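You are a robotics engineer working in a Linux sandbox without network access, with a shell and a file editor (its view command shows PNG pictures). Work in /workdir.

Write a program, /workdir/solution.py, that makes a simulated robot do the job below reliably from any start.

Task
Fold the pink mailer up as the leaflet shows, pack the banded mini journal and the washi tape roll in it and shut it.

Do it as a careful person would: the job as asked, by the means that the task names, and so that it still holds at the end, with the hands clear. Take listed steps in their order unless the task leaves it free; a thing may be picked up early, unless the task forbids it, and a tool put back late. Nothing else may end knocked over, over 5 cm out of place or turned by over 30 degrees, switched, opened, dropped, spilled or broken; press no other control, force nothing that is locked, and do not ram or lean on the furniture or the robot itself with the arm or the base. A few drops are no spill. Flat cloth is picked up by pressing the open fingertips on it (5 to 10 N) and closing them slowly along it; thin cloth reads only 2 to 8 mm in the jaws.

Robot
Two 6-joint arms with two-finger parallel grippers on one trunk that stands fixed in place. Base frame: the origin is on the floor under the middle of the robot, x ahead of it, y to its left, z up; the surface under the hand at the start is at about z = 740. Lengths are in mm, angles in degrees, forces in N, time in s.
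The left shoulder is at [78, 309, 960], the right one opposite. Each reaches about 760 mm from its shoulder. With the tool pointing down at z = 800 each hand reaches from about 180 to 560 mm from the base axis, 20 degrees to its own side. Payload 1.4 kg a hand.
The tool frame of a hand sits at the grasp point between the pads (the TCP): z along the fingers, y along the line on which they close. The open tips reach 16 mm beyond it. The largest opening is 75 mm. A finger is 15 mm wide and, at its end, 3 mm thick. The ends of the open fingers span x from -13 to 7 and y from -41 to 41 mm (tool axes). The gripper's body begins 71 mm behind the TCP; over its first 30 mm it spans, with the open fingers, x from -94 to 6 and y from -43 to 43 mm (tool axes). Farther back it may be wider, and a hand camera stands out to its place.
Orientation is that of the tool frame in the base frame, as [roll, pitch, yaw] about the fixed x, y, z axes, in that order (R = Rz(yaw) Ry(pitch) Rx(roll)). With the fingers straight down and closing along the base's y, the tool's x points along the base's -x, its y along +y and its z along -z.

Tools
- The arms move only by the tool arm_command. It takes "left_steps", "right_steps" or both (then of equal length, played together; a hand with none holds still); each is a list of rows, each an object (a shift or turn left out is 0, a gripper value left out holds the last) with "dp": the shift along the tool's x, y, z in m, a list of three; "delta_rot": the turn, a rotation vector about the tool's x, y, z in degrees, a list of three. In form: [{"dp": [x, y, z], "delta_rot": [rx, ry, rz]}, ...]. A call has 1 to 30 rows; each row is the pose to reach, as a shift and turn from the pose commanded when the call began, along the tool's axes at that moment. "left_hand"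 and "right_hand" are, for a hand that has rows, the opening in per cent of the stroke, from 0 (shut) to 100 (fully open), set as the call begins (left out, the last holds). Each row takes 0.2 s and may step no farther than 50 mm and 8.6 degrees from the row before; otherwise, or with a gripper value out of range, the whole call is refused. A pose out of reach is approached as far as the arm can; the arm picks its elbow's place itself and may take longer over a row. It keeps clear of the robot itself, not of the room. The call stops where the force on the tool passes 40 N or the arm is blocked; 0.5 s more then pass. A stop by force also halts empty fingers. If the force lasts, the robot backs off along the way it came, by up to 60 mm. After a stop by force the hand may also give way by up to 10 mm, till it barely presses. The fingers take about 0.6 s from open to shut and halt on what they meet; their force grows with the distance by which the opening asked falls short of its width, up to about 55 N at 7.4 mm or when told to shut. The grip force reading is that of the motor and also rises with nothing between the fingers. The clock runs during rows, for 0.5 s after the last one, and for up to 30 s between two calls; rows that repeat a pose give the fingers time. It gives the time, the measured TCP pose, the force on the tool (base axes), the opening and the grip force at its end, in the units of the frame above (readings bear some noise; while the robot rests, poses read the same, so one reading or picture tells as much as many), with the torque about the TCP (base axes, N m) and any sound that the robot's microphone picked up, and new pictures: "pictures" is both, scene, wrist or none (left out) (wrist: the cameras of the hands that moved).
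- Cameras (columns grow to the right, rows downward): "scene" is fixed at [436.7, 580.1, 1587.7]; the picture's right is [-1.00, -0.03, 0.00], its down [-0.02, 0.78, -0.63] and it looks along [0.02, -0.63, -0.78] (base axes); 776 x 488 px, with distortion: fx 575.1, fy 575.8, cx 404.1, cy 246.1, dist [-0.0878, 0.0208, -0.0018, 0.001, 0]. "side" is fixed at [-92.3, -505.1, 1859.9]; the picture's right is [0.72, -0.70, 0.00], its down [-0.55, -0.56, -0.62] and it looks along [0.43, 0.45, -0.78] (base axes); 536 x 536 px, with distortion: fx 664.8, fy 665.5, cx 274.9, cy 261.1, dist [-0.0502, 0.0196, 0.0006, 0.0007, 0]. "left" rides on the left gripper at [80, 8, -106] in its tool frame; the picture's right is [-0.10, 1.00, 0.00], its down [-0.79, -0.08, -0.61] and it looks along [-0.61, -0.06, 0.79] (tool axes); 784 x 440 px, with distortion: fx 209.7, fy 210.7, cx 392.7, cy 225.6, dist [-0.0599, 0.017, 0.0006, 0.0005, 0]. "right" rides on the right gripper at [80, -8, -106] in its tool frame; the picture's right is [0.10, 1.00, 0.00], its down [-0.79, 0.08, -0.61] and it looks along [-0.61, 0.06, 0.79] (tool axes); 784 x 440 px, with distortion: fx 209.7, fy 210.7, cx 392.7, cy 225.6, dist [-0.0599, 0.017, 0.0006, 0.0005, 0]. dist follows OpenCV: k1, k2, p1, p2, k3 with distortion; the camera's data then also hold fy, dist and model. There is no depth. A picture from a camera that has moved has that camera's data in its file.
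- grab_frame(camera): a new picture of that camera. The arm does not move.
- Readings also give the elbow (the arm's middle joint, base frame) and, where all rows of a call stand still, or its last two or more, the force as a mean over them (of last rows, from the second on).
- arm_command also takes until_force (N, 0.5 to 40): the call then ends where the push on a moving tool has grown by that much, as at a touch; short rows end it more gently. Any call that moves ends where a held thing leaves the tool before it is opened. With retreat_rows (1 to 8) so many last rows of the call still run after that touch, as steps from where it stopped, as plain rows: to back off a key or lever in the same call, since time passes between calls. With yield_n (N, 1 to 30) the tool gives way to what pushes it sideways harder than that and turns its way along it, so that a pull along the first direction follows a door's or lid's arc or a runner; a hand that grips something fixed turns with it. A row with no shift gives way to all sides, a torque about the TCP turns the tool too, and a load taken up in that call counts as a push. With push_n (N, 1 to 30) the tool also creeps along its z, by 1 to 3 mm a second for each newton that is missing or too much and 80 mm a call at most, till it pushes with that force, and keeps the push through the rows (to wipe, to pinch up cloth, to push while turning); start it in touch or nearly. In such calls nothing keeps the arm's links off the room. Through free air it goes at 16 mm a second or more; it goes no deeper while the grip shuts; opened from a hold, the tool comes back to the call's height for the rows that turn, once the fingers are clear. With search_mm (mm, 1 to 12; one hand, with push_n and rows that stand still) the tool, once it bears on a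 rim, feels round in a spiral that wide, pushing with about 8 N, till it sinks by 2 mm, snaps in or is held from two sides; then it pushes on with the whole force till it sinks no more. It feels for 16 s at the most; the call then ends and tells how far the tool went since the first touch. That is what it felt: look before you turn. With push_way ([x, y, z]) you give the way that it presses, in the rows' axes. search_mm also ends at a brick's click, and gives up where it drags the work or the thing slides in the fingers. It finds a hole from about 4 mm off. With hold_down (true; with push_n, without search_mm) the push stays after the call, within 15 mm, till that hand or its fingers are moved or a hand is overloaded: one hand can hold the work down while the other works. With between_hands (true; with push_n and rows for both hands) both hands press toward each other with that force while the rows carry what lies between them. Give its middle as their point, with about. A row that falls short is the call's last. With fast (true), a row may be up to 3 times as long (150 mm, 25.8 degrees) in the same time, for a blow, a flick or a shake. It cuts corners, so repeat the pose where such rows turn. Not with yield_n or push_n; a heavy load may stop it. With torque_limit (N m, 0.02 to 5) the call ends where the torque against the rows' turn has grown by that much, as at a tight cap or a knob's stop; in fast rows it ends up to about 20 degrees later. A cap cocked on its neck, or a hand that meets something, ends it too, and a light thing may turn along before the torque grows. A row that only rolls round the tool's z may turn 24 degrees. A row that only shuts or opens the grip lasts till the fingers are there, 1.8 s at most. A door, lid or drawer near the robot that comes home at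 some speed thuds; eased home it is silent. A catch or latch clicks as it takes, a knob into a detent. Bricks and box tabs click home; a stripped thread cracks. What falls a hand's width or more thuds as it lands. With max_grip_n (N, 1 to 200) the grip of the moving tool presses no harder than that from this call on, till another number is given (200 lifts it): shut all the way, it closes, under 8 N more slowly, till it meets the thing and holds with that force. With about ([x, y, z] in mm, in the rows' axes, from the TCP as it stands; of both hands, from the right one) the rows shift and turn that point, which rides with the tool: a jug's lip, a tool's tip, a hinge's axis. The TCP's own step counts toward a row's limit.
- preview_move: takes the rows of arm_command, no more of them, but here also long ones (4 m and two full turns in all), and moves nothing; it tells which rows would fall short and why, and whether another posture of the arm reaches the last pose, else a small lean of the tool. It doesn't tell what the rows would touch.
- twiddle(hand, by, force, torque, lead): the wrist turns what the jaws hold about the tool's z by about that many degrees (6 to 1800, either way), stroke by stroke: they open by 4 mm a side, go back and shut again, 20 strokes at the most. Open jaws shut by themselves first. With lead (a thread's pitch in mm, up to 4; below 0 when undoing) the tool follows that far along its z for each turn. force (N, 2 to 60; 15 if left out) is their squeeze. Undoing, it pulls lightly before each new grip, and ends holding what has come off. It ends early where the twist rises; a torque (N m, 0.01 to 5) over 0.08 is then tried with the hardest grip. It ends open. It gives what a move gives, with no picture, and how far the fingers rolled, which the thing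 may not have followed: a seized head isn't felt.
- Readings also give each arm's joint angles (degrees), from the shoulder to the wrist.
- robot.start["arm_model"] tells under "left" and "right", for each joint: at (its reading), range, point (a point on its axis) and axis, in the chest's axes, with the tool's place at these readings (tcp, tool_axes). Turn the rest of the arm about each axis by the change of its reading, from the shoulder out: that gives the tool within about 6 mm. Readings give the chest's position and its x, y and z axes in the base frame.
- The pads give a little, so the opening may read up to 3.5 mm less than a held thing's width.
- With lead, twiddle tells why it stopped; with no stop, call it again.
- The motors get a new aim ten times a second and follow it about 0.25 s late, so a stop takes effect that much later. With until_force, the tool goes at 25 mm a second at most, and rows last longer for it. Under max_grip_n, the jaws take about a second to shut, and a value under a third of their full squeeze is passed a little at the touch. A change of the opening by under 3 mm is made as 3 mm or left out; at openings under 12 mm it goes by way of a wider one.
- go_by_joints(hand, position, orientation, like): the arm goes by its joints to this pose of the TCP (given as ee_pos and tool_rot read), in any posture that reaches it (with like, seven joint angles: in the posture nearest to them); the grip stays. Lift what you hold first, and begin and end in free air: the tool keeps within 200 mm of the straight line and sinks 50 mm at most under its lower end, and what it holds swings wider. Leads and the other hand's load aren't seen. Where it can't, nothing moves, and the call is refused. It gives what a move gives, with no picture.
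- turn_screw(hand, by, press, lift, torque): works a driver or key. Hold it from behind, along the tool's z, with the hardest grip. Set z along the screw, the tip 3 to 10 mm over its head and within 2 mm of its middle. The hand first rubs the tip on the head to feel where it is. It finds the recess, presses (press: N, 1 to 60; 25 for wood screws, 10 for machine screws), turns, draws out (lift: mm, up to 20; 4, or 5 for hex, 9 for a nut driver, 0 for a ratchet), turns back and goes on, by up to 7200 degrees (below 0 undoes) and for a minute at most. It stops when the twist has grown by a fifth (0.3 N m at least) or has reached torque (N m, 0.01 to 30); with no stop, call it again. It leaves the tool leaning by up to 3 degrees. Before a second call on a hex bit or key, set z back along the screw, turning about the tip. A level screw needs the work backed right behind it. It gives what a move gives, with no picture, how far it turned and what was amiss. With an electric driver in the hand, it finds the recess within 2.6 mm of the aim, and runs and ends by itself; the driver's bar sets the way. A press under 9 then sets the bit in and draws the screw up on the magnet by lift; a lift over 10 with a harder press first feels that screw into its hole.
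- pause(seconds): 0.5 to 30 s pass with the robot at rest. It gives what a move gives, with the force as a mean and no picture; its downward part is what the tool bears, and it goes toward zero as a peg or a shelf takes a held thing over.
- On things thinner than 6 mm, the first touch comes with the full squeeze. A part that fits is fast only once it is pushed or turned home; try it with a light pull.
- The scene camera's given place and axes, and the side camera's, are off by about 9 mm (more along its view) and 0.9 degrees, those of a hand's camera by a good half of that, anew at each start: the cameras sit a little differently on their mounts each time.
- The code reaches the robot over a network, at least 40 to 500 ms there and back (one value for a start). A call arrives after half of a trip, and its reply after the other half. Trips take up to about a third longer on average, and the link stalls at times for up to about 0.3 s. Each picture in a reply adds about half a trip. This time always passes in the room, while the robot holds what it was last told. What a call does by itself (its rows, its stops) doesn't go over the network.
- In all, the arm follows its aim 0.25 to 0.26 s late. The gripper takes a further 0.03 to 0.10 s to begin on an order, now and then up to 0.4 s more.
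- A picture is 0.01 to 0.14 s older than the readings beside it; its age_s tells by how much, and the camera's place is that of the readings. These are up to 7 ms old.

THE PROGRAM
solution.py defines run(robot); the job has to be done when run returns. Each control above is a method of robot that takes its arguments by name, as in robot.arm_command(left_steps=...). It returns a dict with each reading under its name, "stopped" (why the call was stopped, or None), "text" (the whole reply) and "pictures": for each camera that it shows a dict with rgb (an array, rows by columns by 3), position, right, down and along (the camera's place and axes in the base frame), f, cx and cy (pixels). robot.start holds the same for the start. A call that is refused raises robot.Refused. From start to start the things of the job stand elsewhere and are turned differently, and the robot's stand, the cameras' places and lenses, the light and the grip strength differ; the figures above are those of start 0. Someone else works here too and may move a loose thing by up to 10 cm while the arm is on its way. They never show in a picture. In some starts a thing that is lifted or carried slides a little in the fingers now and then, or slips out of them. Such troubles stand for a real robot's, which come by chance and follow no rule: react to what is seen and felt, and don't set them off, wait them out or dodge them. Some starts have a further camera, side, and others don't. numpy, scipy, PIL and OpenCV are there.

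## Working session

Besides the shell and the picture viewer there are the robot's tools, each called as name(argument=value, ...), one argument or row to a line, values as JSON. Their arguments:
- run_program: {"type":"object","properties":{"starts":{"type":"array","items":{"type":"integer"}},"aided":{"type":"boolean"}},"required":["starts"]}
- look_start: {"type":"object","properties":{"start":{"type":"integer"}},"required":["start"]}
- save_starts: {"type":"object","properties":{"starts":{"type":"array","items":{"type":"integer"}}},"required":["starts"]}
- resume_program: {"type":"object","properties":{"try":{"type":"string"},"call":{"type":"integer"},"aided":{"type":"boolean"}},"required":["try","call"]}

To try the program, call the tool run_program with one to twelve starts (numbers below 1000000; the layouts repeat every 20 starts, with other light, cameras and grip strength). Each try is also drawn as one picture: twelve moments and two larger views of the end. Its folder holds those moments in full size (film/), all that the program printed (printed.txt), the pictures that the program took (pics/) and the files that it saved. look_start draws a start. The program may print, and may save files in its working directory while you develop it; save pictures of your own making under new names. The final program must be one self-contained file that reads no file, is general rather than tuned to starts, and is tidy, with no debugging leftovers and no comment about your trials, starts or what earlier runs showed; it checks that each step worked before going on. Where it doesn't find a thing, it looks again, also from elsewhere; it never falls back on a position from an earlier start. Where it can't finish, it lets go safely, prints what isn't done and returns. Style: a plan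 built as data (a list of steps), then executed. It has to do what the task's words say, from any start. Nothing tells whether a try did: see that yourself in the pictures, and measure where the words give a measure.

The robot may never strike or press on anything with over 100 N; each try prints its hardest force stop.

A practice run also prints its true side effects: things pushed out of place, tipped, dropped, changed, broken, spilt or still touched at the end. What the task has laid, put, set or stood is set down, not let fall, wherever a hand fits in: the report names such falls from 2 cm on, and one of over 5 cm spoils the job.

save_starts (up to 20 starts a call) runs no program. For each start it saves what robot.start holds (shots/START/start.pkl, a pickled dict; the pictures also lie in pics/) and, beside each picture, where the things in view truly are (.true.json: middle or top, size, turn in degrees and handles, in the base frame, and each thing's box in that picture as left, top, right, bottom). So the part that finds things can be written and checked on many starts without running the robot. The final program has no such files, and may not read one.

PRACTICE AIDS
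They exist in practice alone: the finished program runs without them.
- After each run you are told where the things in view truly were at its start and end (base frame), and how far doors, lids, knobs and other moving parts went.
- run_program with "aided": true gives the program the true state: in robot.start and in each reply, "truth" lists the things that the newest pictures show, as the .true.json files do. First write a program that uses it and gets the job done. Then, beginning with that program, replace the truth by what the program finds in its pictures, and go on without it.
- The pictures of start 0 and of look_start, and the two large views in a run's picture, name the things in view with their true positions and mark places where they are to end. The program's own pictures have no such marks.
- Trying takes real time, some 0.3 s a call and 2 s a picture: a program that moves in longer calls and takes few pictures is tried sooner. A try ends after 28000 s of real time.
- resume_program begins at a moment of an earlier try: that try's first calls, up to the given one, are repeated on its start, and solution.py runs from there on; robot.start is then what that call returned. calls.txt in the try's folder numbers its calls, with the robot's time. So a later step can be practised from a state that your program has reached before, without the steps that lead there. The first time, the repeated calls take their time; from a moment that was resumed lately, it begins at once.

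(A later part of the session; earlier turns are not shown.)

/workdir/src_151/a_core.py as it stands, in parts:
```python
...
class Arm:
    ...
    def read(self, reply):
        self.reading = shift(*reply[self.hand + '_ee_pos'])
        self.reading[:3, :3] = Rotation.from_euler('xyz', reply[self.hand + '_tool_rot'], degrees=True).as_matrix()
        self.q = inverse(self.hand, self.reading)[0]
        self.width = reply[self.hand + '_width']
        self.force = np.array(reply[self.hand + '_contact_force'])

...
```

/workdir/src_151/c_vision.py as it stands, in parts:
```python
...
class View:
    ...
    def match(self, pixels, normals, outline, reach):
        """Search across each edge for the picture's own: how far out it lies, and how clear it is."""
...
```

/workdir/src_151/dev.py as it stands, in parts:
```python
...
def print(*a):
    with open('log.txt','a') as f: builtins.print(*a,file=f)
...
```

resume_program(
  try="150_start84",
  call=470,
  aided=true,
)

```text
start 84: the program ran to its end; ended at 830 s after 131 calls; force stops 0; side effects: mailer is still touched; mailer front is still touched; picture: runs/153_start84/film.png
truly, at the start (base frame, mm): pink mailer middle [291.0, 91.0, 741.0], turned -105.0 degrees; banded mini journal middle [354.0, -211.0, 752.0], turned 8.0 degrees; pink mailer inside top [295.0, 90.0, 743.0], turned -105.0 degrees; washi tape roll middle [361.0, -305.0, 752.0], turned -176.0 degrees; pink mailer back wall middle [369.0, 71.0, 741.0], turned to -0.0 degrees (shut 90.0, open 0.0); order board middle [357.0, -251.0, 742.0], turned 4.0 degrees; pink mailer left outer wall middle [321.0, 205.0, 741.0], turned to -0.0 degrees (shut 90.0, open 0.0); pink mailer left back ear middle [395.0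, 175.0, 741.0], turned to 0.0 degrees (shut 90.0, open 0.0); pink mailer front wall middle [214.0, 112.0, 741.0], turned to 0.0 degrees (shut 90.0, open 0.0); pink mailer left wall top middle [329.0, 236.0, 741.0], turned to -0.0 degrees (shut 90.0, open 0.0); pink mailer left front ear middle [242.0, 215.0, 741.0], turned to -0.0 degrees (shut 90.0, open 0.0); pink mailer lid middle [445.0, 51.0, 741.0], turned to -0.0 degrees (shut 90.0, open 0.0); pink mailer right inner wall middle [245.0, -84.0, 741.0], turned to -0.0 degrees (shut 90.0, open 0.0); pink mailer right outer wall middle [261.0, -22.0, 741.0], turned to -0.0 degrees (shut 90.0, open 0.0); pink mailer right back ear middle [340.0, -33.0, 741.0], turned to 0.0 degrees (shut 90.0, open 0.0); pink mailer right lid wing middle [421.0, -44.0, 741.0], turned to 0.0 degrees (shut 90.0, open 0.0)
truly, at the end (base frame, mm): pink mailer middle [395.0, 96.0, 741.0], turned -91.0 degrees; banded mini journal middle [354.0, -211.0, 752.0], turned 8.0 degrees; pink mailer inside top [399.0, 96.0, 743.0], turned -91.0 degrees; washi tape roll middle [361.0, -305.0, 752.0], turned -176.0 degrees; pink mailer left wall top middle [396.0, 181.0, 800.0], turned to 83.4 degrees (shut 90.0, open 0.0); pink mailer right inner wall middle [393.0, 14.0, 772.0], turned to 93.8 degrees (shut 90.0, open 0.0); pink mailer front wall middle [342.0, 96.0, 770.0], turned to 87.6 degrees (shut 90.0, open 0.0); pink mailer right front ear middle [363.0, 11.0, 770.0], turned to 89.4 degrees (shut 90.0, open 0.0); pink mailer right outer wall middle [393.0, 7.0, 771.0], turned to 89.5 degrees (shut 90.0, open 0.0); pink mailer right wall top middle [393.0, 10.0, 800.0], turned to 85.4 degrees (shut 90.0, open 0.0); pink mailer back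 wall middle [446.0, 95.0, 771.0], turned to 89.3 degrees (shut 90.0, open 0.0); pink mailer left lid wing middle [450.0, 193.0, 850.0], turned to -0.2 degrees (shut 90.0, open 0.0); pink mailer left inner wall middle [396.0, 177.0, 772.0], turned to 95.9 degrees (shut 90.0, open 0.0); pink mailer left front ear middle [366.0, 181.0, 770.0], turned to 89.4 degrees (shut 90.0, open 0.0); pink mailer left outer wall middle [396.0, 184.0, 771.0], turned to 89.5 degrees (shut 90.0, open 0.0); pink mailer lid middle [448.0, 95.0, 849.0], turned to -0.9 degrees (shut 90.0, open 0.0)
truly, parts that move: pink mailer back wall turns from 90 (shut) to 0 (open) degrees: -0 at the start, -1.3 to 89.3 on the way, 89.3 at the end; pink mailer left outer wall turns from 90 (shut) to 0 (open) degrees: -0 at the start, -2.8 to 90.4 on the way, 89.5 at the end; pink mailer left back ear turns from 90 (shut) to 0 (open) degrees: 0 at the start, -20.4 to 145 on the way, 89.4 at the end; pink mailer front wall turns from 90 (shut) to 0 (open) degrees: 0 at the start, 0 to 143.3 on the way, 87.6 at the end; pink mailer left wall top turns from 90 (shut) to 0 (open) degrees: -0 at the start, -0.1 to 96.2 on the way, 83.4 at the end; pink mailer left front ear turns from 90 (shut) to 0 (open) degrees: -0 at the start, -19.6 to 143 on the way, 89.4 at the end; pink mailer lid turns from 90 (shut) to 0 (open) degrees: -0 at the start, -13.4 to 9.9 on the way, -0.9 at the end; pink mailer right inner wall turns from 90 (shut) to 0 (open) degrees: -0 at the start, -0 to 112.4 on the way, 93.8 at the end
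done ['roll2'] 0 cheats 2 clicks 149s
```

resume_program(
  try="150_start23",
  call=446,
  aided=true,
)

```text
start 23: the program ran to its end; ended at 924 s after 224 calls; force stops 10, the hardest at 46 N; side effects: mailer is still touched; mailer front is still touched; picture: runs/154_start23/film.png
truly, at the start (base frame, mm): pink mailer middle [379.0, -17.0, 741.0], turned -102.0 degrees; banded mini journal middle [346.0, -327.0, 752.0], turned 100.0 degrees; pink mailer inside top [383.0, -18.0, 743.0], turned -102.0 degrees; washi tape roll middle [440.0, -317.0, 752.0], turned -84.0 degrees; pink mailer front wall middle [301.0, -1.0, 741.0], turned to 0.0 degrees (shut 90.0, open 0.0); pink mailer left front ear middle [324.0, 104.0, 741.0], turned to -0.0 degrees (shut 90.0, open 0.0); pink mailer right front ear middle [280.0, -106.0, 741.0], turned to -0.0 degrees (shut 90.0, open 0.0); pink mailer left outer wall middle [403.0, 98.0, 741.0], turned to -0.0 degrees (shut 90.0, open 0.0); pink mailer right outer wall middle [355.0, -132.0, 741.0], turned to -0.0 degrees (shut 90.0, open 0.0); pink mailer left wall top middle [410.0, 130.0, 741.0], turned to -0.0 degrees (shut 90.0, open 0.0); pink mailer back wall middle [458.0, -34.0, 741.0], turned to -0.0 degrees (shut 90.0, open 0.0); pink mailer right wall top middle [348.0, -164.0, 741.0], turned to -0.0 degrees (shut 90.0, open 0.0); pink mailer left inner wall middle [417.0, 160.0, 741.0], turned to -0.0 degrees (shut 90.0, open 0.0); pink mailer left back ear middle [479.0, 72.0, 741.0], turned to 0.0 degrees (shut 90.0, open 0.0); order board middle [386.0, -323.0, 742.0], turned 96.0 degrees; pink mailer right inner wall middle [342.0, -195.0, 741.0], turned to -0.0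 degrees (shut 90.0, open 0.0)
truly, at the end (base frame, mm): pink mailer middle [402.0, 93.0, 741.0], turned -88.0 degrees; banded mini journal middle [346.0, -327.0, 752.0], turned 100.0 degrees; pink mailer inside top [406.0, 93.0, 743.0], turned -88.0 degrees; washi tape roll middle [440.0, -317.0, 752.0], turned -84.0 degrees; pink mailer left wall top middle [400.0, 178.0, 800.0], turned to 83.7 degrees (shut 90.0, open 0.0); pink mailer front wall middle [350.0, 92.0, 770.0], turned to 87.9 degrees (shut 90.0, open 0.0); pink mailer right front ear middle [375.0, 7.0, 770.0], turned to 89.4 degrees (shut 90.0, open 0.0); pink mailer right outer wall middle [405.0, 5.0, 771.0], turned to 89.5 degrees (shut 90.0, open 0.0); pink mailer right wall top middle [405.0, 8.0, 799.0], turned to 93.6 degrees (shut 90.0, open 0.0); pink mailer back wall middle [454.0, 95.0, 771.0], turned to 89.1 degrees (shut 90.0, open 0.0); pink mailer left lid wing middle [453.0, 193.0, 850.0], turned to -0.2 degrees (shut 90.0, open 0.0); pink mailer left inner wall middle [400.0, 175.0, 772.0], turned to 95.6 degrees (shut 90.0, open 0.0); pink mailer left front ear middle [370.0, 177.0, 770.0], turned to 89.4 degrees (shut 90.0, open 0.0); pink mailer left outer wall middle [400.0, 182.0, 771.0], turned to 89.5 degrees (shut 90.0, open 0.0); pink mailer lid middle [456.0, 95.0, 849.0], turned to -0.6 degrees (shut 90.0, open 0.0); pink mailer right lid wing middle [459.0, -3.0, 850.0], turned to -1.0 degrees (shut 90.0, open 0.0)
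truly, parts that move: pink mailer front wall turns from 90 (shut) to 0 (open) degrees: 0 at the start, 0 to 142.9 on the way, 87.9 at the end; pink mailer left front ear turns from 90 (shut) to 0 (open) degrees: -0 at the start, -18.8 to 143.7 on the way, 89.4 at the end; pink mailer right front ear turns from 90 (shut) to 0 (open) degrees: -0 at the start, -16.5 to 135.7 on the way, 89.4 at the end; pink mailer left outer wall turns from 90 (shut) to 0 (open) degrees: -0 at the start, -2.7 to 90.4 on the way, 89.5 at the end; pink mailer right outer wall turns from 90 (shut) to 0 (open) degrees: -0 at the start, -0 to 90.4 on the way, 89.5 at the end; pink mailer left wall top turns from 90 (shut) to 0 (open) degrees: -0 at the start, -0 to 99.3 on the way, 83.7 at the end; pink mailer back wall turns from 90 (shut) to 0 (open) degrees: -0 at the start, -0.2 to 89.9 on the way, 89.1 at the end; pink mailer right wall top turns from 90 (shut) to 0 (open) degrees: -0 at the start, -0 to 94.8 on the way, 93.6 at the end
done ['roll2'] 0 cheats 2 clicks 201s
```

```bash
cd /workdir && grep -v 'agreed\|pinch' runs/153_start84/log.txt | cut -c1-125 | sed 's/  */ /g' | head -34; echo; grep -v 'agreed\|pinch' runs/154_start23/log.txt | sed 's/  */ /g; s/the commanded pose is now the measured one//' | cut -c1-170 | head -52
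```

```text
 475 look 3 front rt=86(93) ri=94(86) off [ 0 -1 -2 0 0 0] 
 479 up lfe=89(86) lo=88(49) lt=66(46) li=13(9) rt=86(93) ri=94(86) off [ 0 -1 -2 0 0 0] | err [ 2. -0.5 0.9] F [ 0.2 
 484 over lfe=90(86) lo=90(49) lt=96(46) li=55(9) rt=86(93) ri=94(86) off [ 0 -1 -2 0 0 0] | err [1. 1.1 2.1] F [-1.9 -1
486 STOP stopped in row 6 (left hand): the held thing left the tool; the comman
 491 w22 lt=88(76) li=76(103) rt=86(93) ri=94(86) off [ 2 0 -2 0 0 0] | err [ 6.1 3.7 -1. ] F [ 0.6 -1.6 -1.3] w 21.4
 496 shut lo=90 lt=69 li=111 front=85 back=89 lfe=90 lbe=90 off [ 2 -1 -1 0 0 0] | err [ 0.8 -1.2 -2.6] F [0.9 1.9 0.2] w
 499 slid lo=90 lt=68 li=112 front=85 back=89 lfe=90 lbe=90 off [ 1 -1 -2 0 0 0] | err [ 1.9 -2.9 1.8] F [ 0.6 -2. 14.2
502 STOP stopped in row 2 (left hand): the held thing left the tool; the comman
 508 shut lo=90 lt=69 li=111 front=85 back=89 lfe=90 lbe=90 off [ 2 -1 -1 0 0 -1] | err [ 1.5 -1.2 -2.6] F [ 0.2 0.5 -2.8
 511 slid lo=90 lt=69 li=111 front=85 back=89 lfe=90 lbe=90 off [ 3 -1 -2 0 0 0] | err [ 3. -3. 1.8] F [-0.4 -1. 15.3
 514 open lt=69(76) li=95(103) rt=86(93) ri=94(86) off [ 1 -1 -2 0 0 0] | err [3.1 0.1 0.6] F [1. 1. 0.5] w 26.4
 519 look 4 lfe lfe=85(90) lt=53(59) rt=86(93) ri=94(86) off [ 0 -1 -2 0 0 0] 
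roll2: the left wall sprang back
MARK 519 TROUBLE roll2 t=746 [401 94 -89 0 0 -1] front=85 back=90 lid=-2 lfe=90 lbe=90 lo=55 lt=55 li=55 rfe=90 rbe=90 
 529 look 4 lfe lfe=85(90) rt=86(93) ri=94(86) 
 535 look 4 lfe lfe=85(90) lt=53(59) rt=86(93) ri=94(86) 
MARK 535 regrouped t=763 [400 93 -90 0 0 -1] front=88 back=89 lfe=90 lbe=90 lo=51 lt=59 li=61 rfe=90 rbe=90 ro=90 rt=93
 541 look 3 lw lt=53(58) li=64(60) rt=86(93) ri=94(86) 
 545 pinned lfe=85(89) lt=53(58) li=64(60) rt=86(93) ri=94(86) | err [-2.8 1.8 2.7] F [ 2.4 1.5 15.8] w 0.0
 550 look 4 front lfe=85(89) lt=53(59) li=64(60) rt=86(93) ri=94(86) off [ 1 -1 -2 0 0 0] 
 556 up lo=82(51) lt=53(59) li=64(60) rt=86(93) ri=94(86) off [ 1 -1 -2 0 0 -1] | err [-0.7 0.6 0.2] F [-2.4 3.1 -2.8] 
 561 over lo=88(51) lt=72(59) li=83(60) rt=86(93) ri=94(86) off [ 1 -1 -2 0 0 -1] | err [0.7 0.3 1.3] F [-0.4 -1.7 1.5] w
 564 w22 li=91(103) rt=86(93) ri=94(86) off [ 1 -1 -2 0 0 -1] | err [ 3.1 2. -1.6] F [ 2.5 1.6 -1.1] w 22.0
 569 shut lo=90 lt=69 li=111 front=86 back=88 lfe=90 lbe=90 off [ 0 -1 -2 0 0 -1] | err [-0.3 -1.8 -3.4] F [0.3 0.4 0.3] w
 572 slid lo=90 lt=70 li=110 front=86 back=88 lfe=90 lbe=90 off [ 0 -1 -2 0 0 -1] | err [ 1.1 -3.1 1. ] F [-0.4 -1.9 15.5
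575 STOP stopped in row 4 (left hand): the held thing left the tool; the comman
 581 shut lo=90 lt=70 li=110 front=88 back=88 lfe=90 lbe=90 off [ 1 -2 -2 0 0 -1] | err [ 0.1 -3.4 -4.6] F [-0.2 -0.2 -0. 
582 !! heard: click
 584 slid lo=90 lt=80 li=100 front=88 back=89 lfe=90 lbe=90 off [ 1 -2 -2 0 0 -1] | err [ 0.4 -7.9 -6.6] F [1.4 1.9 7. ] w
 587 open lt=79(76) li=100(103) rt=85(93) ri=94(86) off [ 1 -2 -2 0 0 -1] | err [ 0.1 -0.8 -1. ] F [ 1.2 -1.1 -0.6] w 26.4
 592 look 3 ro lt=79(93) li=100(86) rt=85(93) ri=94(86) off [ 1 -1 -2 0 0 0] 
 595 pressed front=88 back=89 lo=90 lt=83 li=96 off [ 1 -1 -2 0 0 0] | err [ 2. -2.7 -1.6] F [ 0.9 0.7 14.8] w 2.8
 601 look 4 ro lt=83(93) li=96(86) rt=85(93) ri=94(86) off [ 1 -1 -3 0 0 0] 
MARK 601 roll2 t=829 [398 95 -90 0 0 0] front=88 back=91 lid=-2 lfe=90 lbe=90 lo=90 lt=93 li=86 rfe=90 rbe=90 ro=90 rt

 451 look 4 rbe off [ 0 -1 -2 0 0 0] 
 456 up lid=-2(1) lfe=90(87) lo=90(49) lt=65(45) li=12(9) off [ 0 -1 -2 0 0 0] | err [ 0.9 -0.7 0.3] F [-0.5 2.4 -3.7] w 57.5
 461 over lid=-2(1) lo=89(49) lt=98(45) li=54(9) off [ 0 -1 -2 0 0 0] | err [-0.8 0.6 2.4] F [-0.1 -1. 3.1] w 25.8
463 STOP stopped in row 4 (left hand): the held thing left the tool; the comman
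 468 w22 lt=82(76) li=83(103) off [-1 -1 -2 0 0 -1] | err [ 2.7 3.7 -1.2] F [ 1.2 0.5 -0.8] w 21.8
 473 shut lo=90 lt=68 li=112 front=88 back=89 lfe=90 lbe~90 off [-1 -2 -2 0 0 -1] | err [-1.3 1.1 -2.2] F [1.1 2.3 0.9] w 8.8
 476 slid lo=90 lt=69 li=111 front=88 back=89 lfe=90 lbe~90 off [-1 -2 -2 0 0 -1] | err [-0.9 -0.2 2.7] F [ 0.5 -0.9 14. ] w 8.8
479 STOP stopped in row 4 (left hand): the held thing left the tool; the comman
 485 shut lo=90 lt=68 li=112 front=88 back=89 lfe=90 lbe~90 off [ 1 -1 -2 0 0 -1] | err [ 0.5 -1.4 -3.3] F [-0.3 2. 1.7] w 8.5
 488 slid lo=90 lt=68 li=112 front=88 back=89 lfe=90 lbe~90 off [ 1 -1 -2 0 0 -1] | err [ 0.6 -2.1 1.6] F [-0.9 -0.9 16.9] w 8.5
 491 open lt=69(76) li=94(103) off [-1 -1 -2 0 0 -1] | err [ 2.7 -0.5 -0.3] F [1.2 0.4 0.3] w 26.5
 496 look 67 li lfe=86(90) lbe=85(90) lo=52(90) lt=54(93) li=64(86) off [ 3 0 -1 0 0 0] 
 501 pressed front=88 back=89 lo=52 lt=54 li=67 off [ 3 0 -1 0 0 0] | err [ 3. -0.2 -1.1] F [-0.4 -0.3 15.2] w 2.7
505 STOP ('stopped in row 6 (left hand): the force on the tool passed its limit at 46 N (the readings are from after the stop); ', [371.7, 177.5, 823.5], [0.0, 0.2, 2.9],
509 STOP ('stopped in row 15 (left hand): the force on the tool passed its limit at 40 N (the readings are from after the stop); ', [372.9, 176.0, 822.8], [-0.5, -0.9, 1.
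513 STOP ('stopped in row 14 (left hand): the force on the tool passed its limit at 43 N (the readings are from after the stop); ', [372.9, 176.5, 822.8], [-0.5, -0.1, 1.
517 STOP ('stopped in row 14 (left hand): the force on the tool passed its limit at 44 N (the readings are from after the stop); ', [374.6, 175.2, 822.9], [-0.8, 0.5, 2.8
 522 shut lo=52 lt=48 li=72 front=88 back=89 lfe=88 lbe=86 off [ 4 1 -2 0 0 0] | err [0.5 0. 0.3] F [-0.1 0.5 1.2] w 7.8
523 STOP ('stopped in row 14 (left hand): the force on the tool passed its limit at 40 N (the readings are from after the stop); ', [374.6, 174.2, 822.9], [-1.1, -0.5, 2.
 528 slid lo=53 lt=48 li=72 front=88 back=89 lfe=88 lbe=86 off [ 4 1 -2 1 0 0] | err [0.4 0.2 0.4] F [-0.3 -0.2 0.9] w 7.8
529 STOP ('stopped in row 8 (left hand): the force on the tool passed its limit at 46 N (the readings are from after the stop); ', [374.1, 174.3, 822.9], [-0.3, -0.9, 1.0
533 STOP ('stopped in row 14 (left hand): the force on the tool passed its limit at 44 N (the readings are from after the stop); ', [374.4, 173.8, 823.1], [-0.2, 0.3, 2.6
537 STOP ('stopped in row 15 (left hand): the force on the tool passed its limit at 42 N (the readings are from after the stop); ', [374.8, 172.1, 822.7], [-1.4, -0.4, 3.
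 542 shut lo=54 lt=48 li=73 front=88 back=89 lfe=91 lbe=90 off [ 4 3 -2 1 0 -1] | err [0.5 0.3 0.5] F [ 0.3 -0.6 0.5] w 9.9
543 STOP ('stopped in row 14 (left hand): the force on the tool passed its limit at 42 N (the readings are from after the stop); ', [375.9, 170.1, 823.0], [-0.8, -0.7, 2.
 548 slid lo=54 lt=48 li=72 front=88 back=89 lfe=90 lbe=89 off [ 5 3 -1 0 0 -1] | err [0.2 0.2 0.1] F [ 0.4 -0.9 -0. ] w 9.9
549 STOP ('stopped in row 8 (left hand): the force on the tool passed its limit at 42 N (the readings are from after the stop); ', [375.9, 169.2, 823.0], [-0.5, -0.9, 4.4
552 STOP ('stopped in row 6 (right hand): the arm was blocked (hand on something outside); ', [399.9, 81.0, 769.8], [1.0, -0.6, -0.5], [46.5, 42.9, 0.0, 106.4, -12.9, 81.
 556 open lid=-1(2) lo=56(90) lt=40(93) li=80(86) off [ 16 16 -2 -1 1 -18] | err [17.5 35. 40.5] F [-2.7 -8.2 18.5] w 25.8
 561 look 5 lfe lfe=86(90) lt=49(56) li=67(62) off [ 0 -1 -2 0 0 0] 
roll2: the left wall sprang back
MARK 561 TROUBLE roll2 t=815 [ 403 80 -100 0 0 -1] front=88 back=88 lfe=90 lbe=90 lo=55 lt=55 li=55 rfe=90 rbe=90 ro=90 rt=93 ri=86
 571 look 4 lfe lfe=86(90) lt=49(57) li=67(61) off [ 1 -1 -2 0 0 0] 
 577 look 4 lbe lfe=86(90) lbe=85(90) lt=49(58) li=67(61) off [ 1 -1 -2 0 0 0] 
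MARK 577 regrouped t=831 [ 404 81 -100 0 0 -1] front=88 back=88 lfe=90 lbe=90 lo=51 lt=58 li=61 rfe=90 rbe=90 ro=90 rt=93 ri=86
 583 look 4 lbe lfe=86(90) lbe=85(89) lt=49(56) li=67(62) off [ 0 -1 -2 0 0 1] 
 586 in lfe=86(90) lbe=85(89) lt=49(56) li=67(62) off [ 0 -1 -2 0 0 0] | err [-1. 1.5 3.8] F [ 0.2 -1.2 1.4] w 33.7
 588 bitten lfe=86(90) lbe=85(89) lt=49(56) li=67(62) | err [0.2 0.9 4.2] F [-0.5 0.7 0.5] w 2.7
 594 look 4 lfe lbe=85(89) lt=49(54) li=67(63) 
 602 look 4 lfe lt=49(56) off [ 1 -2 -2 0 0 0] 
 607 look 1 lw lt=49(55) li=67(62) 
 610 pinned lfe=86(89) lbe=85(88) lt=49(55) li=67(62) off [ 1 -2 -1 0 0 0] | err [-5.7 2.1 2.1] F [ 1. 1.6 16.4] w 0.0
 615 look 4 rbe lt=49(55) li=67(62) off [ 1 -1 -2 0 0 0] 
 622 up lo=83(51) lt=49(55) li=67(62) off [ 1 -1 -2 0 0 0] | err [-0.1 -0.3 -0.1] F [-1.7 0.1 -1.6] w 57.5
 627 over lo=88(51) lt=73(55) li=83(62) off [ 1 -1 -2 0 0 0] | err [ 0.9 0.1 -0.2] F [-1.6 -1.4 1.6] w 26.9
 630 w22 li=92(103) off [ 1 -1 -2 0 0 0] | err [ 2.1 1.6 -1.6] F [ 2.2 1.1 -1.1] w 23.1
 635 shut lo=90 lt=69 li=111 front=87 back=88 lfe=90 lbe~90 off [ 0 -2 -2 0 0 0] | err [-1.3 -2.5 -3.8] F [0.8 0.1 1.1] w 8.8
 638 slid lo=90 lt=69 li=111 front=87 back=88 lfe=90 lbe~90 off [ 0 -2 -2 0 0 0] | err [-0.8 -3.6 0.9] F [-0. -2.4 14.1] w 8.8
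641 STOP stopped in row 4 (left hand): the held thing left the tool; the comman
 647 shut lo=90 lt=74 li=106 front=88 back=88 lfe=90 lbe~90 off [ 0 -2 -2 0 0 0] | err [ 0.2 -3.2 -4.7] F [ 0.1 -1. -3.2] w 8.5
 650 slid lo=90 lt=74 li=106 front=88 back=88 lfe=90 lbe~90 off [ 0 -2 -2 0 0 0] | err [ 0.6 -4.7 0.3] F [-1.3 -0.9 14.8] w 8.5
 653 open off [ 0 -2 -2 0 0 0] | err [-0.1 -2.4 -1.9] F [-0. 0. -1.7] w 26.5
```

```bash
cd /workdir && cat > st.py <<'E'
import glob,re,sys,collections
rows=[]
for f in sorted(sum([glob.glob('runs/%s_start*/log.txt'%p) for p in sys.argv[1:]],[])):
    L=open(f).read().split('\n'); side='r'; stop=0
    for i,l in enumerate(L):
        m=re.match(r'MARK \d+ (\w+)',l)
        if m and m.group(1) in('stand','stand2'): side='l' if m.group(1)=='stand2' else 'r'
        m=re.match(r'  pinch (\S+) (\S+) (\S+)',l)
        if m and ' shut ' in L[i+1]+L[i+2]*('click' in L[i+1]):
            nxt=' '.join(L[i-3:i+4]); click='click' in ' '.join(L[i-1:i+4])
            rows.append((side,m.group(1),float(m.group(2)),float(m.group(3)),click,'agreed' in L[i-1]))
for key in sorted({(r[0],r[1]) for r in rows}):
    R=[r for r in rows if r[:2]==key]; print(key,len(R),sum(r[4] for r in R))
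    for lo,hi in ((0,8.55),(8.55,8.85),(8.85,9.15),(9.15,9.45),(9.45,9.75),(9.75,10.2),(10.2,20)):
        Q=[r for r in R if lo<=r[2]<hi]
        if Q: print('   w<%.2f n=%d click=%d F=%.0f stops=%d'%(hi,len(Q),sum(r[4] for r in Q),sum(r[3] for r in Q)/len(Q),sum(r[5] for r in Q)))
E
python3 st.py '13[6-9]' '14[0-9]' 150; grep -h -A1 'STOP.*left the tool' runs/150_start84/log.txt | head -2 | cut -c1-100; grep -n "left the tool" src/dev.py | cut -c1-60
```

```text
('l', '8') 64 28
   w<8.55 n=9 click=0 F=42 stops=0
   w<8.85 n=11 click=0 F=28 stops=0
   w<9.15 n=28 click=16 F=13 stops=0
   w<9.45 n=14 click=12 F=10 stops=0
   w<10.20 n=2 click=0 F=16 stops=0
('l', '9') 37 23
   w<8.55 n=4 click=0 F=52 stops=4
   w<8.85 n=4 click=1 F=47 stops=2
   w<9.15 n=2 click=1 F=8 stops=2
   w<9.45 n=13 click=13 F=6 stops=10
   w<9.75 n=10 click=8 F=7 stops=0
   w<10.20 n=2 click=0 F=13 stops=0
   w<20.00 n=2 click=0 F=9 stops=0
('r', '8') 75 31
   w<8.55 n=14 click=1 F=28 stops=0
   w<8.85 n=15 click=0 F=29 stops=0
   w<9.15 n=27 click=18 F=12 stops=0
   w<9.45 n=16 click=12 F=9 stops=0
   w<9.75 n=1 click=0 F=11 stops=0
   w<10.20 n=2 click=0 F=22 stops=0
('r', '9') 42 22
   w<8.55 n=6 click=0 F=26 stops=2
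   w<8.85 n=4 click=0 F=40 stops=1
   w<9.15 n=5 click=4 F=7 stops=3
   w<9.45 n=14 click=12 F=6 stops=4
   w<9.75 n=6 click=3 F=3 stops=0
   w<10.20 n=4 click=1 F=2 stops=0
   w<20.00 n=3 click=2 F=5 stops=0
337 STOP stopped in row 4 (right hand): the held thing left the tool; the comma
  agreed left True [ 0.3 -0.9  0.3 -0.  -0.1 -0.2] None
35:                h='left' if 'left hand' in r['stopped'] e
```

```bash
cd /workdir && cp solution_151.py solution.py && wc -l solution.py && ls src && cat fin.sh && cat mk.sh && cat e2.py
```

```text
2268 solution.py
a_core.py
b_model.py
c2_eyes.py
c3_push.py
c_vision.py
d1_bench.py
d_skills.py
dev.py
e_plan.py
head.py
old_nick.py
old_pry.py
old_shut.py
old_skills4.py
#!/bin/sh
# builds the final solution.py
cd /workdir; cat src/head.py src/a_core.py src/b_model.py src/c_vision.py src/c2_eyes.py src/c3_push.py src/d1_bench.py src/d_skills.py src/e_plan.py | grep -v '#dev *$' > solution.py; python3 -c "import solution"; grep -n 'peek\|mark(\|#dev\|print(' solution.py; wc -l solution.py
#!/bin/sh
cd /workdir; cat src/a_core.py src/b_model.py src/c_vision.py src/c2_eyes.py src/c3_push.py src/d1_bench.py src/d_skills.py src/e_plan.py src/dev.py $1 > solution.py; python3 -c "import solution"
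PEEK='roll2'; CHEAT=False
def run(robot):
    import glob
    want=np.array(robot.start['left_ee_pos']+robot.start['right_ee_pos'])
    def d(f):
        s=pickle.load(open(f,'rb')); return np.linalg.norm(np.r_[s['left']['reading'][:3,3],s['right']['reading'][:3,3]]-want)
    fs=[]
    for f in glob.glob('/workdir/runs/%s_start*/log.txt'%BATCH):
        for n in re.findall(r'MARK (\d+) %s '%FROM,open(f).read()): fs.append(f[:-7]+'st_%s.pkl'%n)
    f=min(fs,key=d); run_,n=re.search(r'runs/(.*)/st_(\d+)',f).groups()
    play(robot,(run_,int(n)),FIRST,LAST)
BATCH,FROM,FIRST,LAST='150','stand2','roll2','roll2'
```

```bash
cd /workdir && cat src/a_core.py
```

```text
import re
from collections import Counter, namedtuple
from contextlib import suppress
from functools import cached_property
from itertools import product

import cv2
import numpy as np
from scipy.linalg import block_diag, expm
from scipy.spatial import cKDTree
from scipy.spatial.transform import Rotation

TABLE = 740.0
HANDS = ('left', 'right')
SIDE = {'left': -1, 'right': 1}
OTHER = {'left': 'right', 'right': 'left'}


class Trouble(Exception):
    """A step did not go as it should."""


def require(condition, complaint):
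    if not condition:
        raise Trouble(complaint)


# ---------------------------------------------------------------- frames

def rot(x=0.0, y=0.0, z=0.0):
    """Rigid motion that turns by a rotation vector in degrees."""
    T = np.eye(4)
    T[:3, :3] = cv2.Rodrigues(np.radians([x, y, z]))[0]
    return T


def shift(x=0.0, y=0.0, z=0.0):
    T = np.eye(4)
    T[:3, 3] = x, y, z
    return T


def turn_of(T):
    return np.degrees(Rotation.from_matrix(T[..., :3, :3]).as_rotvec())


def nudged(T, step):
    """T shifted by step[:3] and turned about its own origin by step[3:], both along the outer axes."""
    return shift(*(T[:3, 3] + step[:3])) @ rot(*step[3:]) @ shift(*-T[:3, 3]) @ T


def gap(A, B):
    """The step that nudges A onto B."""
    return np.r_[B[:3, 3] - A[:3, 3], turn_of(B[:3, :3] @ A[:3, :3].T)]


def apply(T, points):
    return np.asarray(points, float) @ T[:3, :3].T + T[:3, 3]


def on_table(x, y, yaw):
    return shift(x, y, TABLE) @ rot(z=yaw)


def place_of(T):
    return np.array([T[0, 3], T[1, 3], np.degrees(np.arctan2(T[1, 0], T[0, 0]))])


def sin(degrees):
    return np.sin(np.radians(degrees))


def cos(degrees):
    return np.cos(np.radians(degrees))


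inv = np.linalg.inv


# ---------------------------------------------------------------- the arms

DOWN = np.diag([-1.0, 1, -1, 1])
JOINT_LOW = np.array([-148, -88, 2, -88, 2, -118.0])
JOINT_HIGH = np.array([173, 118, 175, 88, 178, 118.0])
JOINT_REST = np.array([0, 0, 90, 90, 90, 0.0])
STIFFNESS = np.array([80, 80, 80, 10, 10, 10.0]) * 1000
FLEX = np.array([0.05, 0.05, 0.05, 0.43, 0.6, 0.43]) / 1000
PIVOTS = np.array([[60, 0, 919.1], [80, 0, 960], [80, 0, 1224], [325, 0, 1284], [325, 0, 1210], [325, 0, 1210]])
TCP_AT_REST = np.array([281, 0, 1043.7])
WRIST = np.array([-44, 0, -166.3])
TIP = np.array([7.0, 0, 16])
BEAM = np.array([[-100, -400, 800], [172, 400, 895]])
SHOULDER = np.array([70, 300, 945])
STROKE = 75.0


def forward(hand, q):
    """Tool pose at joint angles q, with each joint's pivot and axis."""
    s = -SIDE[hand]
    axes = np.array([[0, 0, -s], [0, 1, 0], [0, 1, 0], [0, 1, 0], [s, 0, 0], [0, 0, s]], float)
    T, pivots, turned = np.eye(4), [], []
    for pivot, axis, angle in zip(PIVOTS + [0, 300 * s, 0], axes, q - JOINT_REST):
        pivots.append(apply(T, pivot))
        turned.append(T[:3, :3] @ axis)
        T = T @ shift(*pivot) @ rot(*axis * angle) @ shift(*-pivot)
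    return T @ shift(*TCP_AT_REST + [0, 300 * s, 0]) @ DOWN, np.array(pivots), np.array(turned)


def inverse(hand, T):
    """Joint angles for tool poses T, and the reach that the arm has to spare there."""
    s = -SIDE[hand]
    R = T[..., :3, :3]
    wrist = T[..., :3, 3] + R @ WRIST - [60, 300 * s, 960]
    swing = np.arctan2(wrist[..., 1], wrist[..., 0])
    c, n = np.cos(swing)[..., None], np.sin(swing)[..., None]
    Q = R @ DOWN[:3, :3]
    out, across = c * Q[..., 0, :] + n * Q[..., 1, :], c * Q[..., 1, :] - n * Q[..., 0, :]
    pitch = np.arctan2(out[..., 2], Q[..., 2, 2])
    x = np.hypot(wrist[..., 0], wrist[..., 1]) - 20 + 74 * np.sin(pitch)
    z = wrist[..., 2] + 74 * np.cos(pitch)
    upper, fore, span = 264, np.hypot(245, 60), np.hypot(x, z)
    bend = np.arccos(np.clip((span ** 2 - upper ** 2 - fore ** 2) / (2 * upper * fore), -1, 1))
    shoulder = np.arctan2(x, z) - np.arctan2(fore * np.sin(bend), upper + fore * np.cos(bend))
    elbow = bend + np.arctan2(60, 245)
    q = [-s * swing, shoulder, elbow, pitch - shoulder - elbow + np.pi,
         np.pi / 2 - s * np.arcsin(np.clip(across[..., 2], -1, 1)), s * np.arctan2(across[..., 0], across[..., 1])]
    return np.degrees(np.stack(q, -1)), upper + fore - span


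def joint_torques(hand, q, push):
    """The torques in N mm with which the joints exert the wrench push, and those that the arm's weight puts on them."""
    T, pivots, axes = forward(hand, q)
    weights = ((12, pivots[1:3].mean(0), 2), (8.3, pivots[2:4].mean(0), 3), (8, pivots[4], 4), (6, apply(T, [-44, 0, -90]), 6))
    moments = sum(np.cross(at - pivots, [0, 0, -weight]) * (np.arange(6) < joints)[:, None] for weight, at, joints in weights)
    return np.sum(axes * (np.cross(T[:3, 3] - pivots, push[:3]) + push[3:]), 1), np.sum(axes * moments, 1)


def tip_speeds(hand, q):
    """How each joint moves the fingertips."""
    T, pivots, axes = forward(hand, q)
    return np.cross(axes, apply(T, TIP) - pivots)


def digging(hand, T, way):
    """By how much friction presses a fingertip that slides along way into the table, for each newton of it."""
    speeds = tip_speeds(hand, inverse(hand, T)[0])
    give = speeds[:, 2] / STIFFNESS @ speeds
    return give @ way / give[2]


def hand_shape(width):
    """The gripper, its camera and the wrist as balls (x, y, z, radius) in the tool frame."""
    balls = []
    for z, back, thick in ((14, -2, 3), (7, -11, 4), (0, -20, 5), (-11, -35, 8), (-22, -50, 12), (-33, -98, 15), (-48, -98, 20)):
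        r = thick / 2
        for x in np.linspace(back + r, 7 - r, 2 + int((7 - back) / 12)):
            balls += [(x, s * (width / 2 + r), z - r + 2, r) for s in (-1, 1)]
    balls += [(x, y, -86, 16) for x in np.linspace(-80, -8, 4) for y in np.linspace(-29, 29, 4)]
    balls += [(x, 0, -120, 8) for x in (5, 20, 35, 50, 65)]
    return np.array(balls + [(86, 0, -118, 19), (-44, 0, -125, 34), (-44, 0, -166, 42)])


BULK = hand_shape(STROKE)[-24:]


def arm_shape(hand, q, width):
    T, pivots, axes = forward(hand, q)
    balls = hand_shape(width)
    balls[:, :3] = apply(T, balls[:, :3])
    motor = [np.r_[pivots[4] + axes[4] * -SIDE[hand] * k, 36] for k in (35, 65)]
    span = pivots[3] - pivots[2]
    knee = pivots[2] + 0.27 * span + 0.18 * np.cross(span, axes[2])
    forearm = np.c_[np.vstack([np.linspace(pivots[3], knee, 5), (knee + pivots[2]) / 2]), [38, 38, 38, 40, 46, 48]]
    return np.vstack([balls, motor, forearm])


def off_block(points, block):
    """How far points lie outside a block between two corners; below zero inside it."""
    beyond = np.maximum(block[0] - points, points - block[1])
    return np.linalg.norm(np.maximum(beyond, 0), axis=-1) + np.minimum(beyond.max(-1), 0)


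def off_trunk(points):
    """How far points lie from the beam that bears the arms, and from the shoulders."""
    x, y, z = np.moveaxis(points, -1, 0)
    return np.minimum(off_block(points, BEAM), np.linalg.norm(np.stack([x, np.abs(y), z], -1) - SHOULDER, axis=-1) - 65)


def bulk(poses):
    """The balls of the gripper's body, the camera and the wrist at these poses: their places and radii."""
    return np.einsum('...ij,kj->...ki', poses[..., :3, :3], BULK[:, :3]) + poses[..., None, :3, 3], BULK[:, 3]


def leeways(hand, poses):
    """How easily an arm takes each of these poses, in degrees or the like; below zero it can't."""
    poses = np.asarray(poses)
    (q, spare), (points, radii) = inverse(hand, poses), bulk(poses)
    return np.min([(q - JOINT_LOW).min(-1), (JOINT_HIGH - q).min(-1), spare / 2, (off_trunk(points) - radii).min(-1) / 3], 0)


def leeway(hand, poses):
    return leeways(hand, poses).min()


class Arm:
    """What is known of one arm: its calibration, its last command and its last readings."""

    def __init__(self, hand, reply):
        self.hand = hand
        self.calibrate(np.zeros(18))
        self.lag = np.zeros(6)
        self.read(reply)
        self.forget()

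    def calibrate(self, errors):
        """errors: of the arm's foot, of its joints' zeros and of its camera's mount, six of each."""
        foot = shift(*PIVOTS[0] - [0, 300 * SIDE[self.hand], 0])
        self.errors, self.zero = errors, errors[6:12]
        self.foot, self.mount = nudged(foot, errors[:6]) @ inv(foot), nudged(np.eye(4), errors[12:])

    def read(self, reply):
        self.reading = shift(*reply[self.hand + '_ee_pos'])
        self.reading[:3, :3] = Rotation.from_euler('xyz', reply[self.hand + '_tool_rot'], degrees=True).as_matrix()
        self.q = inverse(self.hand, self.reading)[0]
        self.width = reply[self.hand + '_width']
        self.force = np.array(reply[self.hand + '_contact_force'])

    def forget(self):
        """Take the place where the arm stands as its command."""
        self.push, self.agreed = np.zeros(6), False
        self.command, self.aim = self.reading.copy(), self.pose

    def relax(self, keep=0.0):
        """Drop the lag that was learnt against a load, or most of it."""
        self.lag = keep * self.lag

    def bend(self, q, push):
        exerted, weight = joint_torques(self.hand, q, push)
        return self.zero + FLEX * (weight - exerted)

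    def place(self, q, push=np.zeros(6)):
        """Where the tool truly is when the joints read q."""
        return self.foot @ forward(self.hand, q + self.bend(q, push))[0]

    def joints(self, T, push=np.zeros(6)):
        """What the joints read when the tool truly is at T; at a limit of the wrist, the tool leans about the fingertips."""
        q = inverse(self.hand, inv(self.foot) @ T)[0]
        q = q - self.bend(q, push)
        excess = (q - np.clip(q, JOINT_LOW, JOINT_HIGH))[3:]
        if excess.any():
            speeds = tip_speeds(self.hand, q)
            q = q + np.r_[np.linalg.solve(speeds[:3].T, excess @ speeds[3:]), -excess]
        return q

    @property
    def pose(self):
        return self.place(self.q, self.push)

    @property
    def miss(self):
        """How far the fingertips are from where they are aimed."""
        return np.linalg.norm(apply(self.pose, TIP) - apply(self.aim, TIP))

    def pushed(self, force):
        """The waypoint where the tool is aimed, with force added to its push."""
        return self.aim, self.push + pushing(self.aim, force)[1]

    def order(self, aim, push):
        """The command under which the soft joints hold the tool at aim while it exerts the wrench push."""
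        q = self.joints(aim, push)
        q = q + np.degrees(joint_torques(self.hand, q, push)[0] / STIFFNESS) + self.lag
        return forward(self.hand, np.clip(q, JOINT_LOW, JOINT_HIGH))[0]


def pushing(T, force, at=TIP):
    """A waypoint where the tool exerts force (base axes) at its point at."""
    force = np.asarray(force, float)
    return T, np.r_[force, np.cross(T[:3, :3] @ at, force)]


class Rig:
    """Moves the two arms in true base coordinates."""

    def __init__(self, robot):
        self.robot = robot
        self.reply = robot.start
        self.clicks = 0
        self.arms = {hand: Arm(hand, robot.start) for hand in HANDS}

    def __getitem__(self, hand):
        return self.arms[hand]

    def take(self, reply):
        self.reply = reply
        self.clicks += sum(line.count('click') for line in reply['text'].splitlines() if line.startswith('heard'))
        for arm in self.arms.values():
            arm.read(reply)

    def wait(self, seconds):
        self.take(self.robot.pause(seconds=seconds))

    def rows(self, paths, speed, spin):
        """Cut the paths, which have equally many waypoints, into rows (command, aim, push) that keep time."""
        rows = {hand: [(self[hand].command, self[hand].aim, self[hand].push)] for hand in paths}
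        for points in zip(*paths.values()):
            legs, count = {}, 1
            for hand, point in zip(paths, points):
                command, aim, push = rows[hand][-1]
                goal, wrench = point if isinstance(point, tuple) else (point, np.zeros(6))
                step, pace = gap(aim, goal), gap(command, self[hand].order(goal, wrench))
                count = max(np.linalg.norm(step[:3]) / (0.2 * speed), np.linalg.norm(step[3:]) / (0.2 * spin),
                            np.linalg.norm(pace[:3]) / min(40, 8 + 0.2 * speed), np.linalg.norm(pace[3:]) / 7, count)
                legs[hand] = aim, step, push, wrench, gap(self[hand].order(aim, push), command)
            for k in np.linspace(0, 1, int(np.ceil(count)) + 1)[1:]:
                for hand, (aim, step, push, wrench, slack) in legs.items():
                    T, w = nudged(aim, step * k), push + (wrench - push) * k
                    rows[hand].append((nudged(self[hand].order(T, w), slack * (1 - k)), T, w))
        return {hand: part[1:] for hand, part in rows.items()}

    def move(self, paths, speed=100, spin=30, dwell=0, width=None, **options):
        """Follow waypoints {hand: [pose or pushing(...)]} in straight lines; True if nothing stopped the arms."""
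        longest = max(map(len, paths.values()))
        rows = self.rows({hand: path + path[-1:] * (longest - len(path)) for hand, path in paths.items()}, speed, spin)
        count = max(map(len, rows.values()))
        for hand, part in rows.items():
            rows[hand] = part + part[-1:] * dwell
            if width is not None:
                options[hand + '_hand'] = float(np.clip(width / STROKE * 100, 0, 100))
        for first in range(0, count + dwell, 30):
            for hand, part in rows.items():
                steps = [inv(self[hand].command) @ row[0] for row in part[first:first + 30]]
                options[hand + '_steps'] = [{'dp': (D[:3, 3] / 1000).tolist(), 'delta_rot': turn_of(D).tolist()} for D in steps]
            self.take(self.robot.arm_command(**options))
            for hand, part in rows.items():
                self[hand].command, self[hand].aim, self[hand].push = part[first:first + 30][-1]
                TRACE.append((hand, self.robot.n, [inverse(hand, r[0])[0] for r in part[first:first + 30]], self[hand].q, self[hand].push, self[hand].miss, self[hand].lag.copy(), self.reply['stopped']))  #dev
            why = self.reply['stopped']
            if why or 'out of reach' in self.reply['text']:
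                self.recover(rows)
                if why and 'left the tool' in why:
                    done = min(first + int(re.search(r'row (\d+)', why + ' row 1').group(1)), count + dwell) - 1
                    return self.move({hand: [row[1:] for row in part[done:]] for hand, part in rows.items()}, speed, spin)
                return False
        return True

    def recover(self, moved):
        """After a stop all commands lapse: a hand that stood pressing presses again."""
        lapsed = [arm for arm in self.arms.values() if self.reply['stopped'] or arm.hand in moved]
        pressing = {arm.hand: [(arm.aim, arm.push)] for arm in lapsed if arm.hand not in moved and arm.push.any()}
        for arm in lapsed:
            self.agree(arm.hand)
        if pressing:
            self.move(pressing, speed=60)

    def agree(self, hand):
        """Command the pose where the arm stands in full, so that the robot counts later steps from the same pose."""
        arm = self[hand]
        arm.forget()
        with suppress(self.robot.Refused):
            turn = Rotation.from_matrix(arm.command[:3, :3]).as_euler('xyz', degrees=True)
            self.take(self.robot.go_by_joints(hand=hand, position=arm.command[:3, 3].tolist(), orientation=turn.tolist(), like=self.reply[hand + '_joint angles']))
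            arm.agreed = True
        print('  agreed', hand, arm.agreed, gap(arm.command, arm.reading), self.reply['stopped'])  #dev

    def learn_lag(self, hand, gain=0.8):
        arm = self[hand]
        miss = arm.joints(arm.aim, arm.push) - arm.q
        arm.lag = np.clip(arm.lag + gain * miss, -5, 5)
        return arm.miss

    def settle(self, hand, within=1.5):
        """In free air, bring the fingertips to where they are aimed."""
        for _ in range(3):
            if self.learn_lag(hand) < within:
                return
            self.move({hand: [self[hand].aim]})
        self[hand].miss > 4 and print('  settle miss %.0f' % self[hand].miss)  #dev
        require(self[hand].miss < 10, 'the %s hand is caught on something' % hand)

    def clearance(self, hand, path, things, width=None):
        """At each of the joint angles in path, the room that the arm has from things, the table, the beam and the other arm."""
        other = self[OTHER[hand]]
        far, room = arm_shape(other.hand, inverse(other.hand, other.pose)[0], other.width), []
        for q in path:
            balls = arm_shape(hand, q, self[hand].width if width is None else width)
            at, radius = balls[:, :3], balls[:, 3]
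            between = np.linalg.norm(at[:, None] - far[:, :3], axis=2) - far[:, 3] - 15
            room.append(np.min([things(at), at[:, 2] - TABLE - 5, off_trunk(at), between.min(1)] - radius, 1))
        return np.array(room)

    def route(self, hand, goal, things, width):
        """Joint angles along a way to goal that keeps clear, or at least as clear as its ends are."""
        start, out = self[hand].aim, -SIDE[hand]
        ends = [inverse(hand, T)[0] for T in (start, goal)]
        first, last = self.clearance(hand, ends, things, width) - 2

        def detours(T):
            moves = [(0, 0, 0), (0, 0, 35), -45 * T[:3, 2], (0, 30 * out, 10), (0, 65 * out, 12), (0, 50 * out, 35), (0, 0, 80),
                     (0, 90 * out, 60), (30, 0, 140), (-50, 60 * out, 120), (20, 140 * out, 120), (0, 60 * out, 220)]
            return [(np.abs(m).sum(), inverse(hand, shift(*m) @ T)[0]) for m in moves if not any(m) or leeway(hand, [shift(*m) @ T]) > 0]

        best = None
        for (_, a), (_, b) in sorted(product(detours(start), detours(goal)), key=lambda pair: pair[0][0] + pair[1][0]):
            knots = ends[0], a, b, ends[1]
            path = [q for p, r in zip(knots, knots[1:]) for q in np.linspace(p, r, 1 + int(np.ceil(np.abs(r - p).max() / 3)))[1:]]
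            path = path or ends[1:]
            gone = np.cumsum(np.abs(np.diff([ends[0]] + path, axis=0)).max(1))[:, None]
            wanted = np.minimum(20, np.minimum(first + gone, last + gone[-1] - gone))
            lack = np.linalg.norm(np.maximum(0, wanted - self.clearance(hand, path, things, width)))
            if best is None or lack < best[0]:
                best = lack, path
            if lack < 1:
                break
        (best[0] > 3 or min(*first, *last) < 0) and print('  route lack %.0f' % best[0], first + 2, last + 2)  #dev
        return best[1]

    def travel(self, hand, goal, things, width=None):
        """Take a hand through free air to the pose goal; things gives the room round points."""
        require(leeway(hand, [goal]) > -4, 'the %s hand cannot reach its place' % hand)
        if not self[hand].agreed:
            self.agree(hand)
        self[hand].relax()
        poses, path = [forward(hand, q)[0] for q in self.route(hand, goal, things, width)], [self[hand].aim]
        for T, following in zip(poses, poses[1:]):
            step = gap(path[-1], following)
            if np.linalg.norm(step[:3]) > 38 or np.linalg.norm(step[3:]) > 7:
                path.append(T)
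        unhindered = self.move({hand: path[1:] + poses[-1:]}, speed=200, spin=36, width=width)
        require(unhindered or np.linalg.norm(gap(self[hand].pose, goal)) < 15, 'the %s arm was stopped on its way' % hand)
        self.learn_lag(hand)
```

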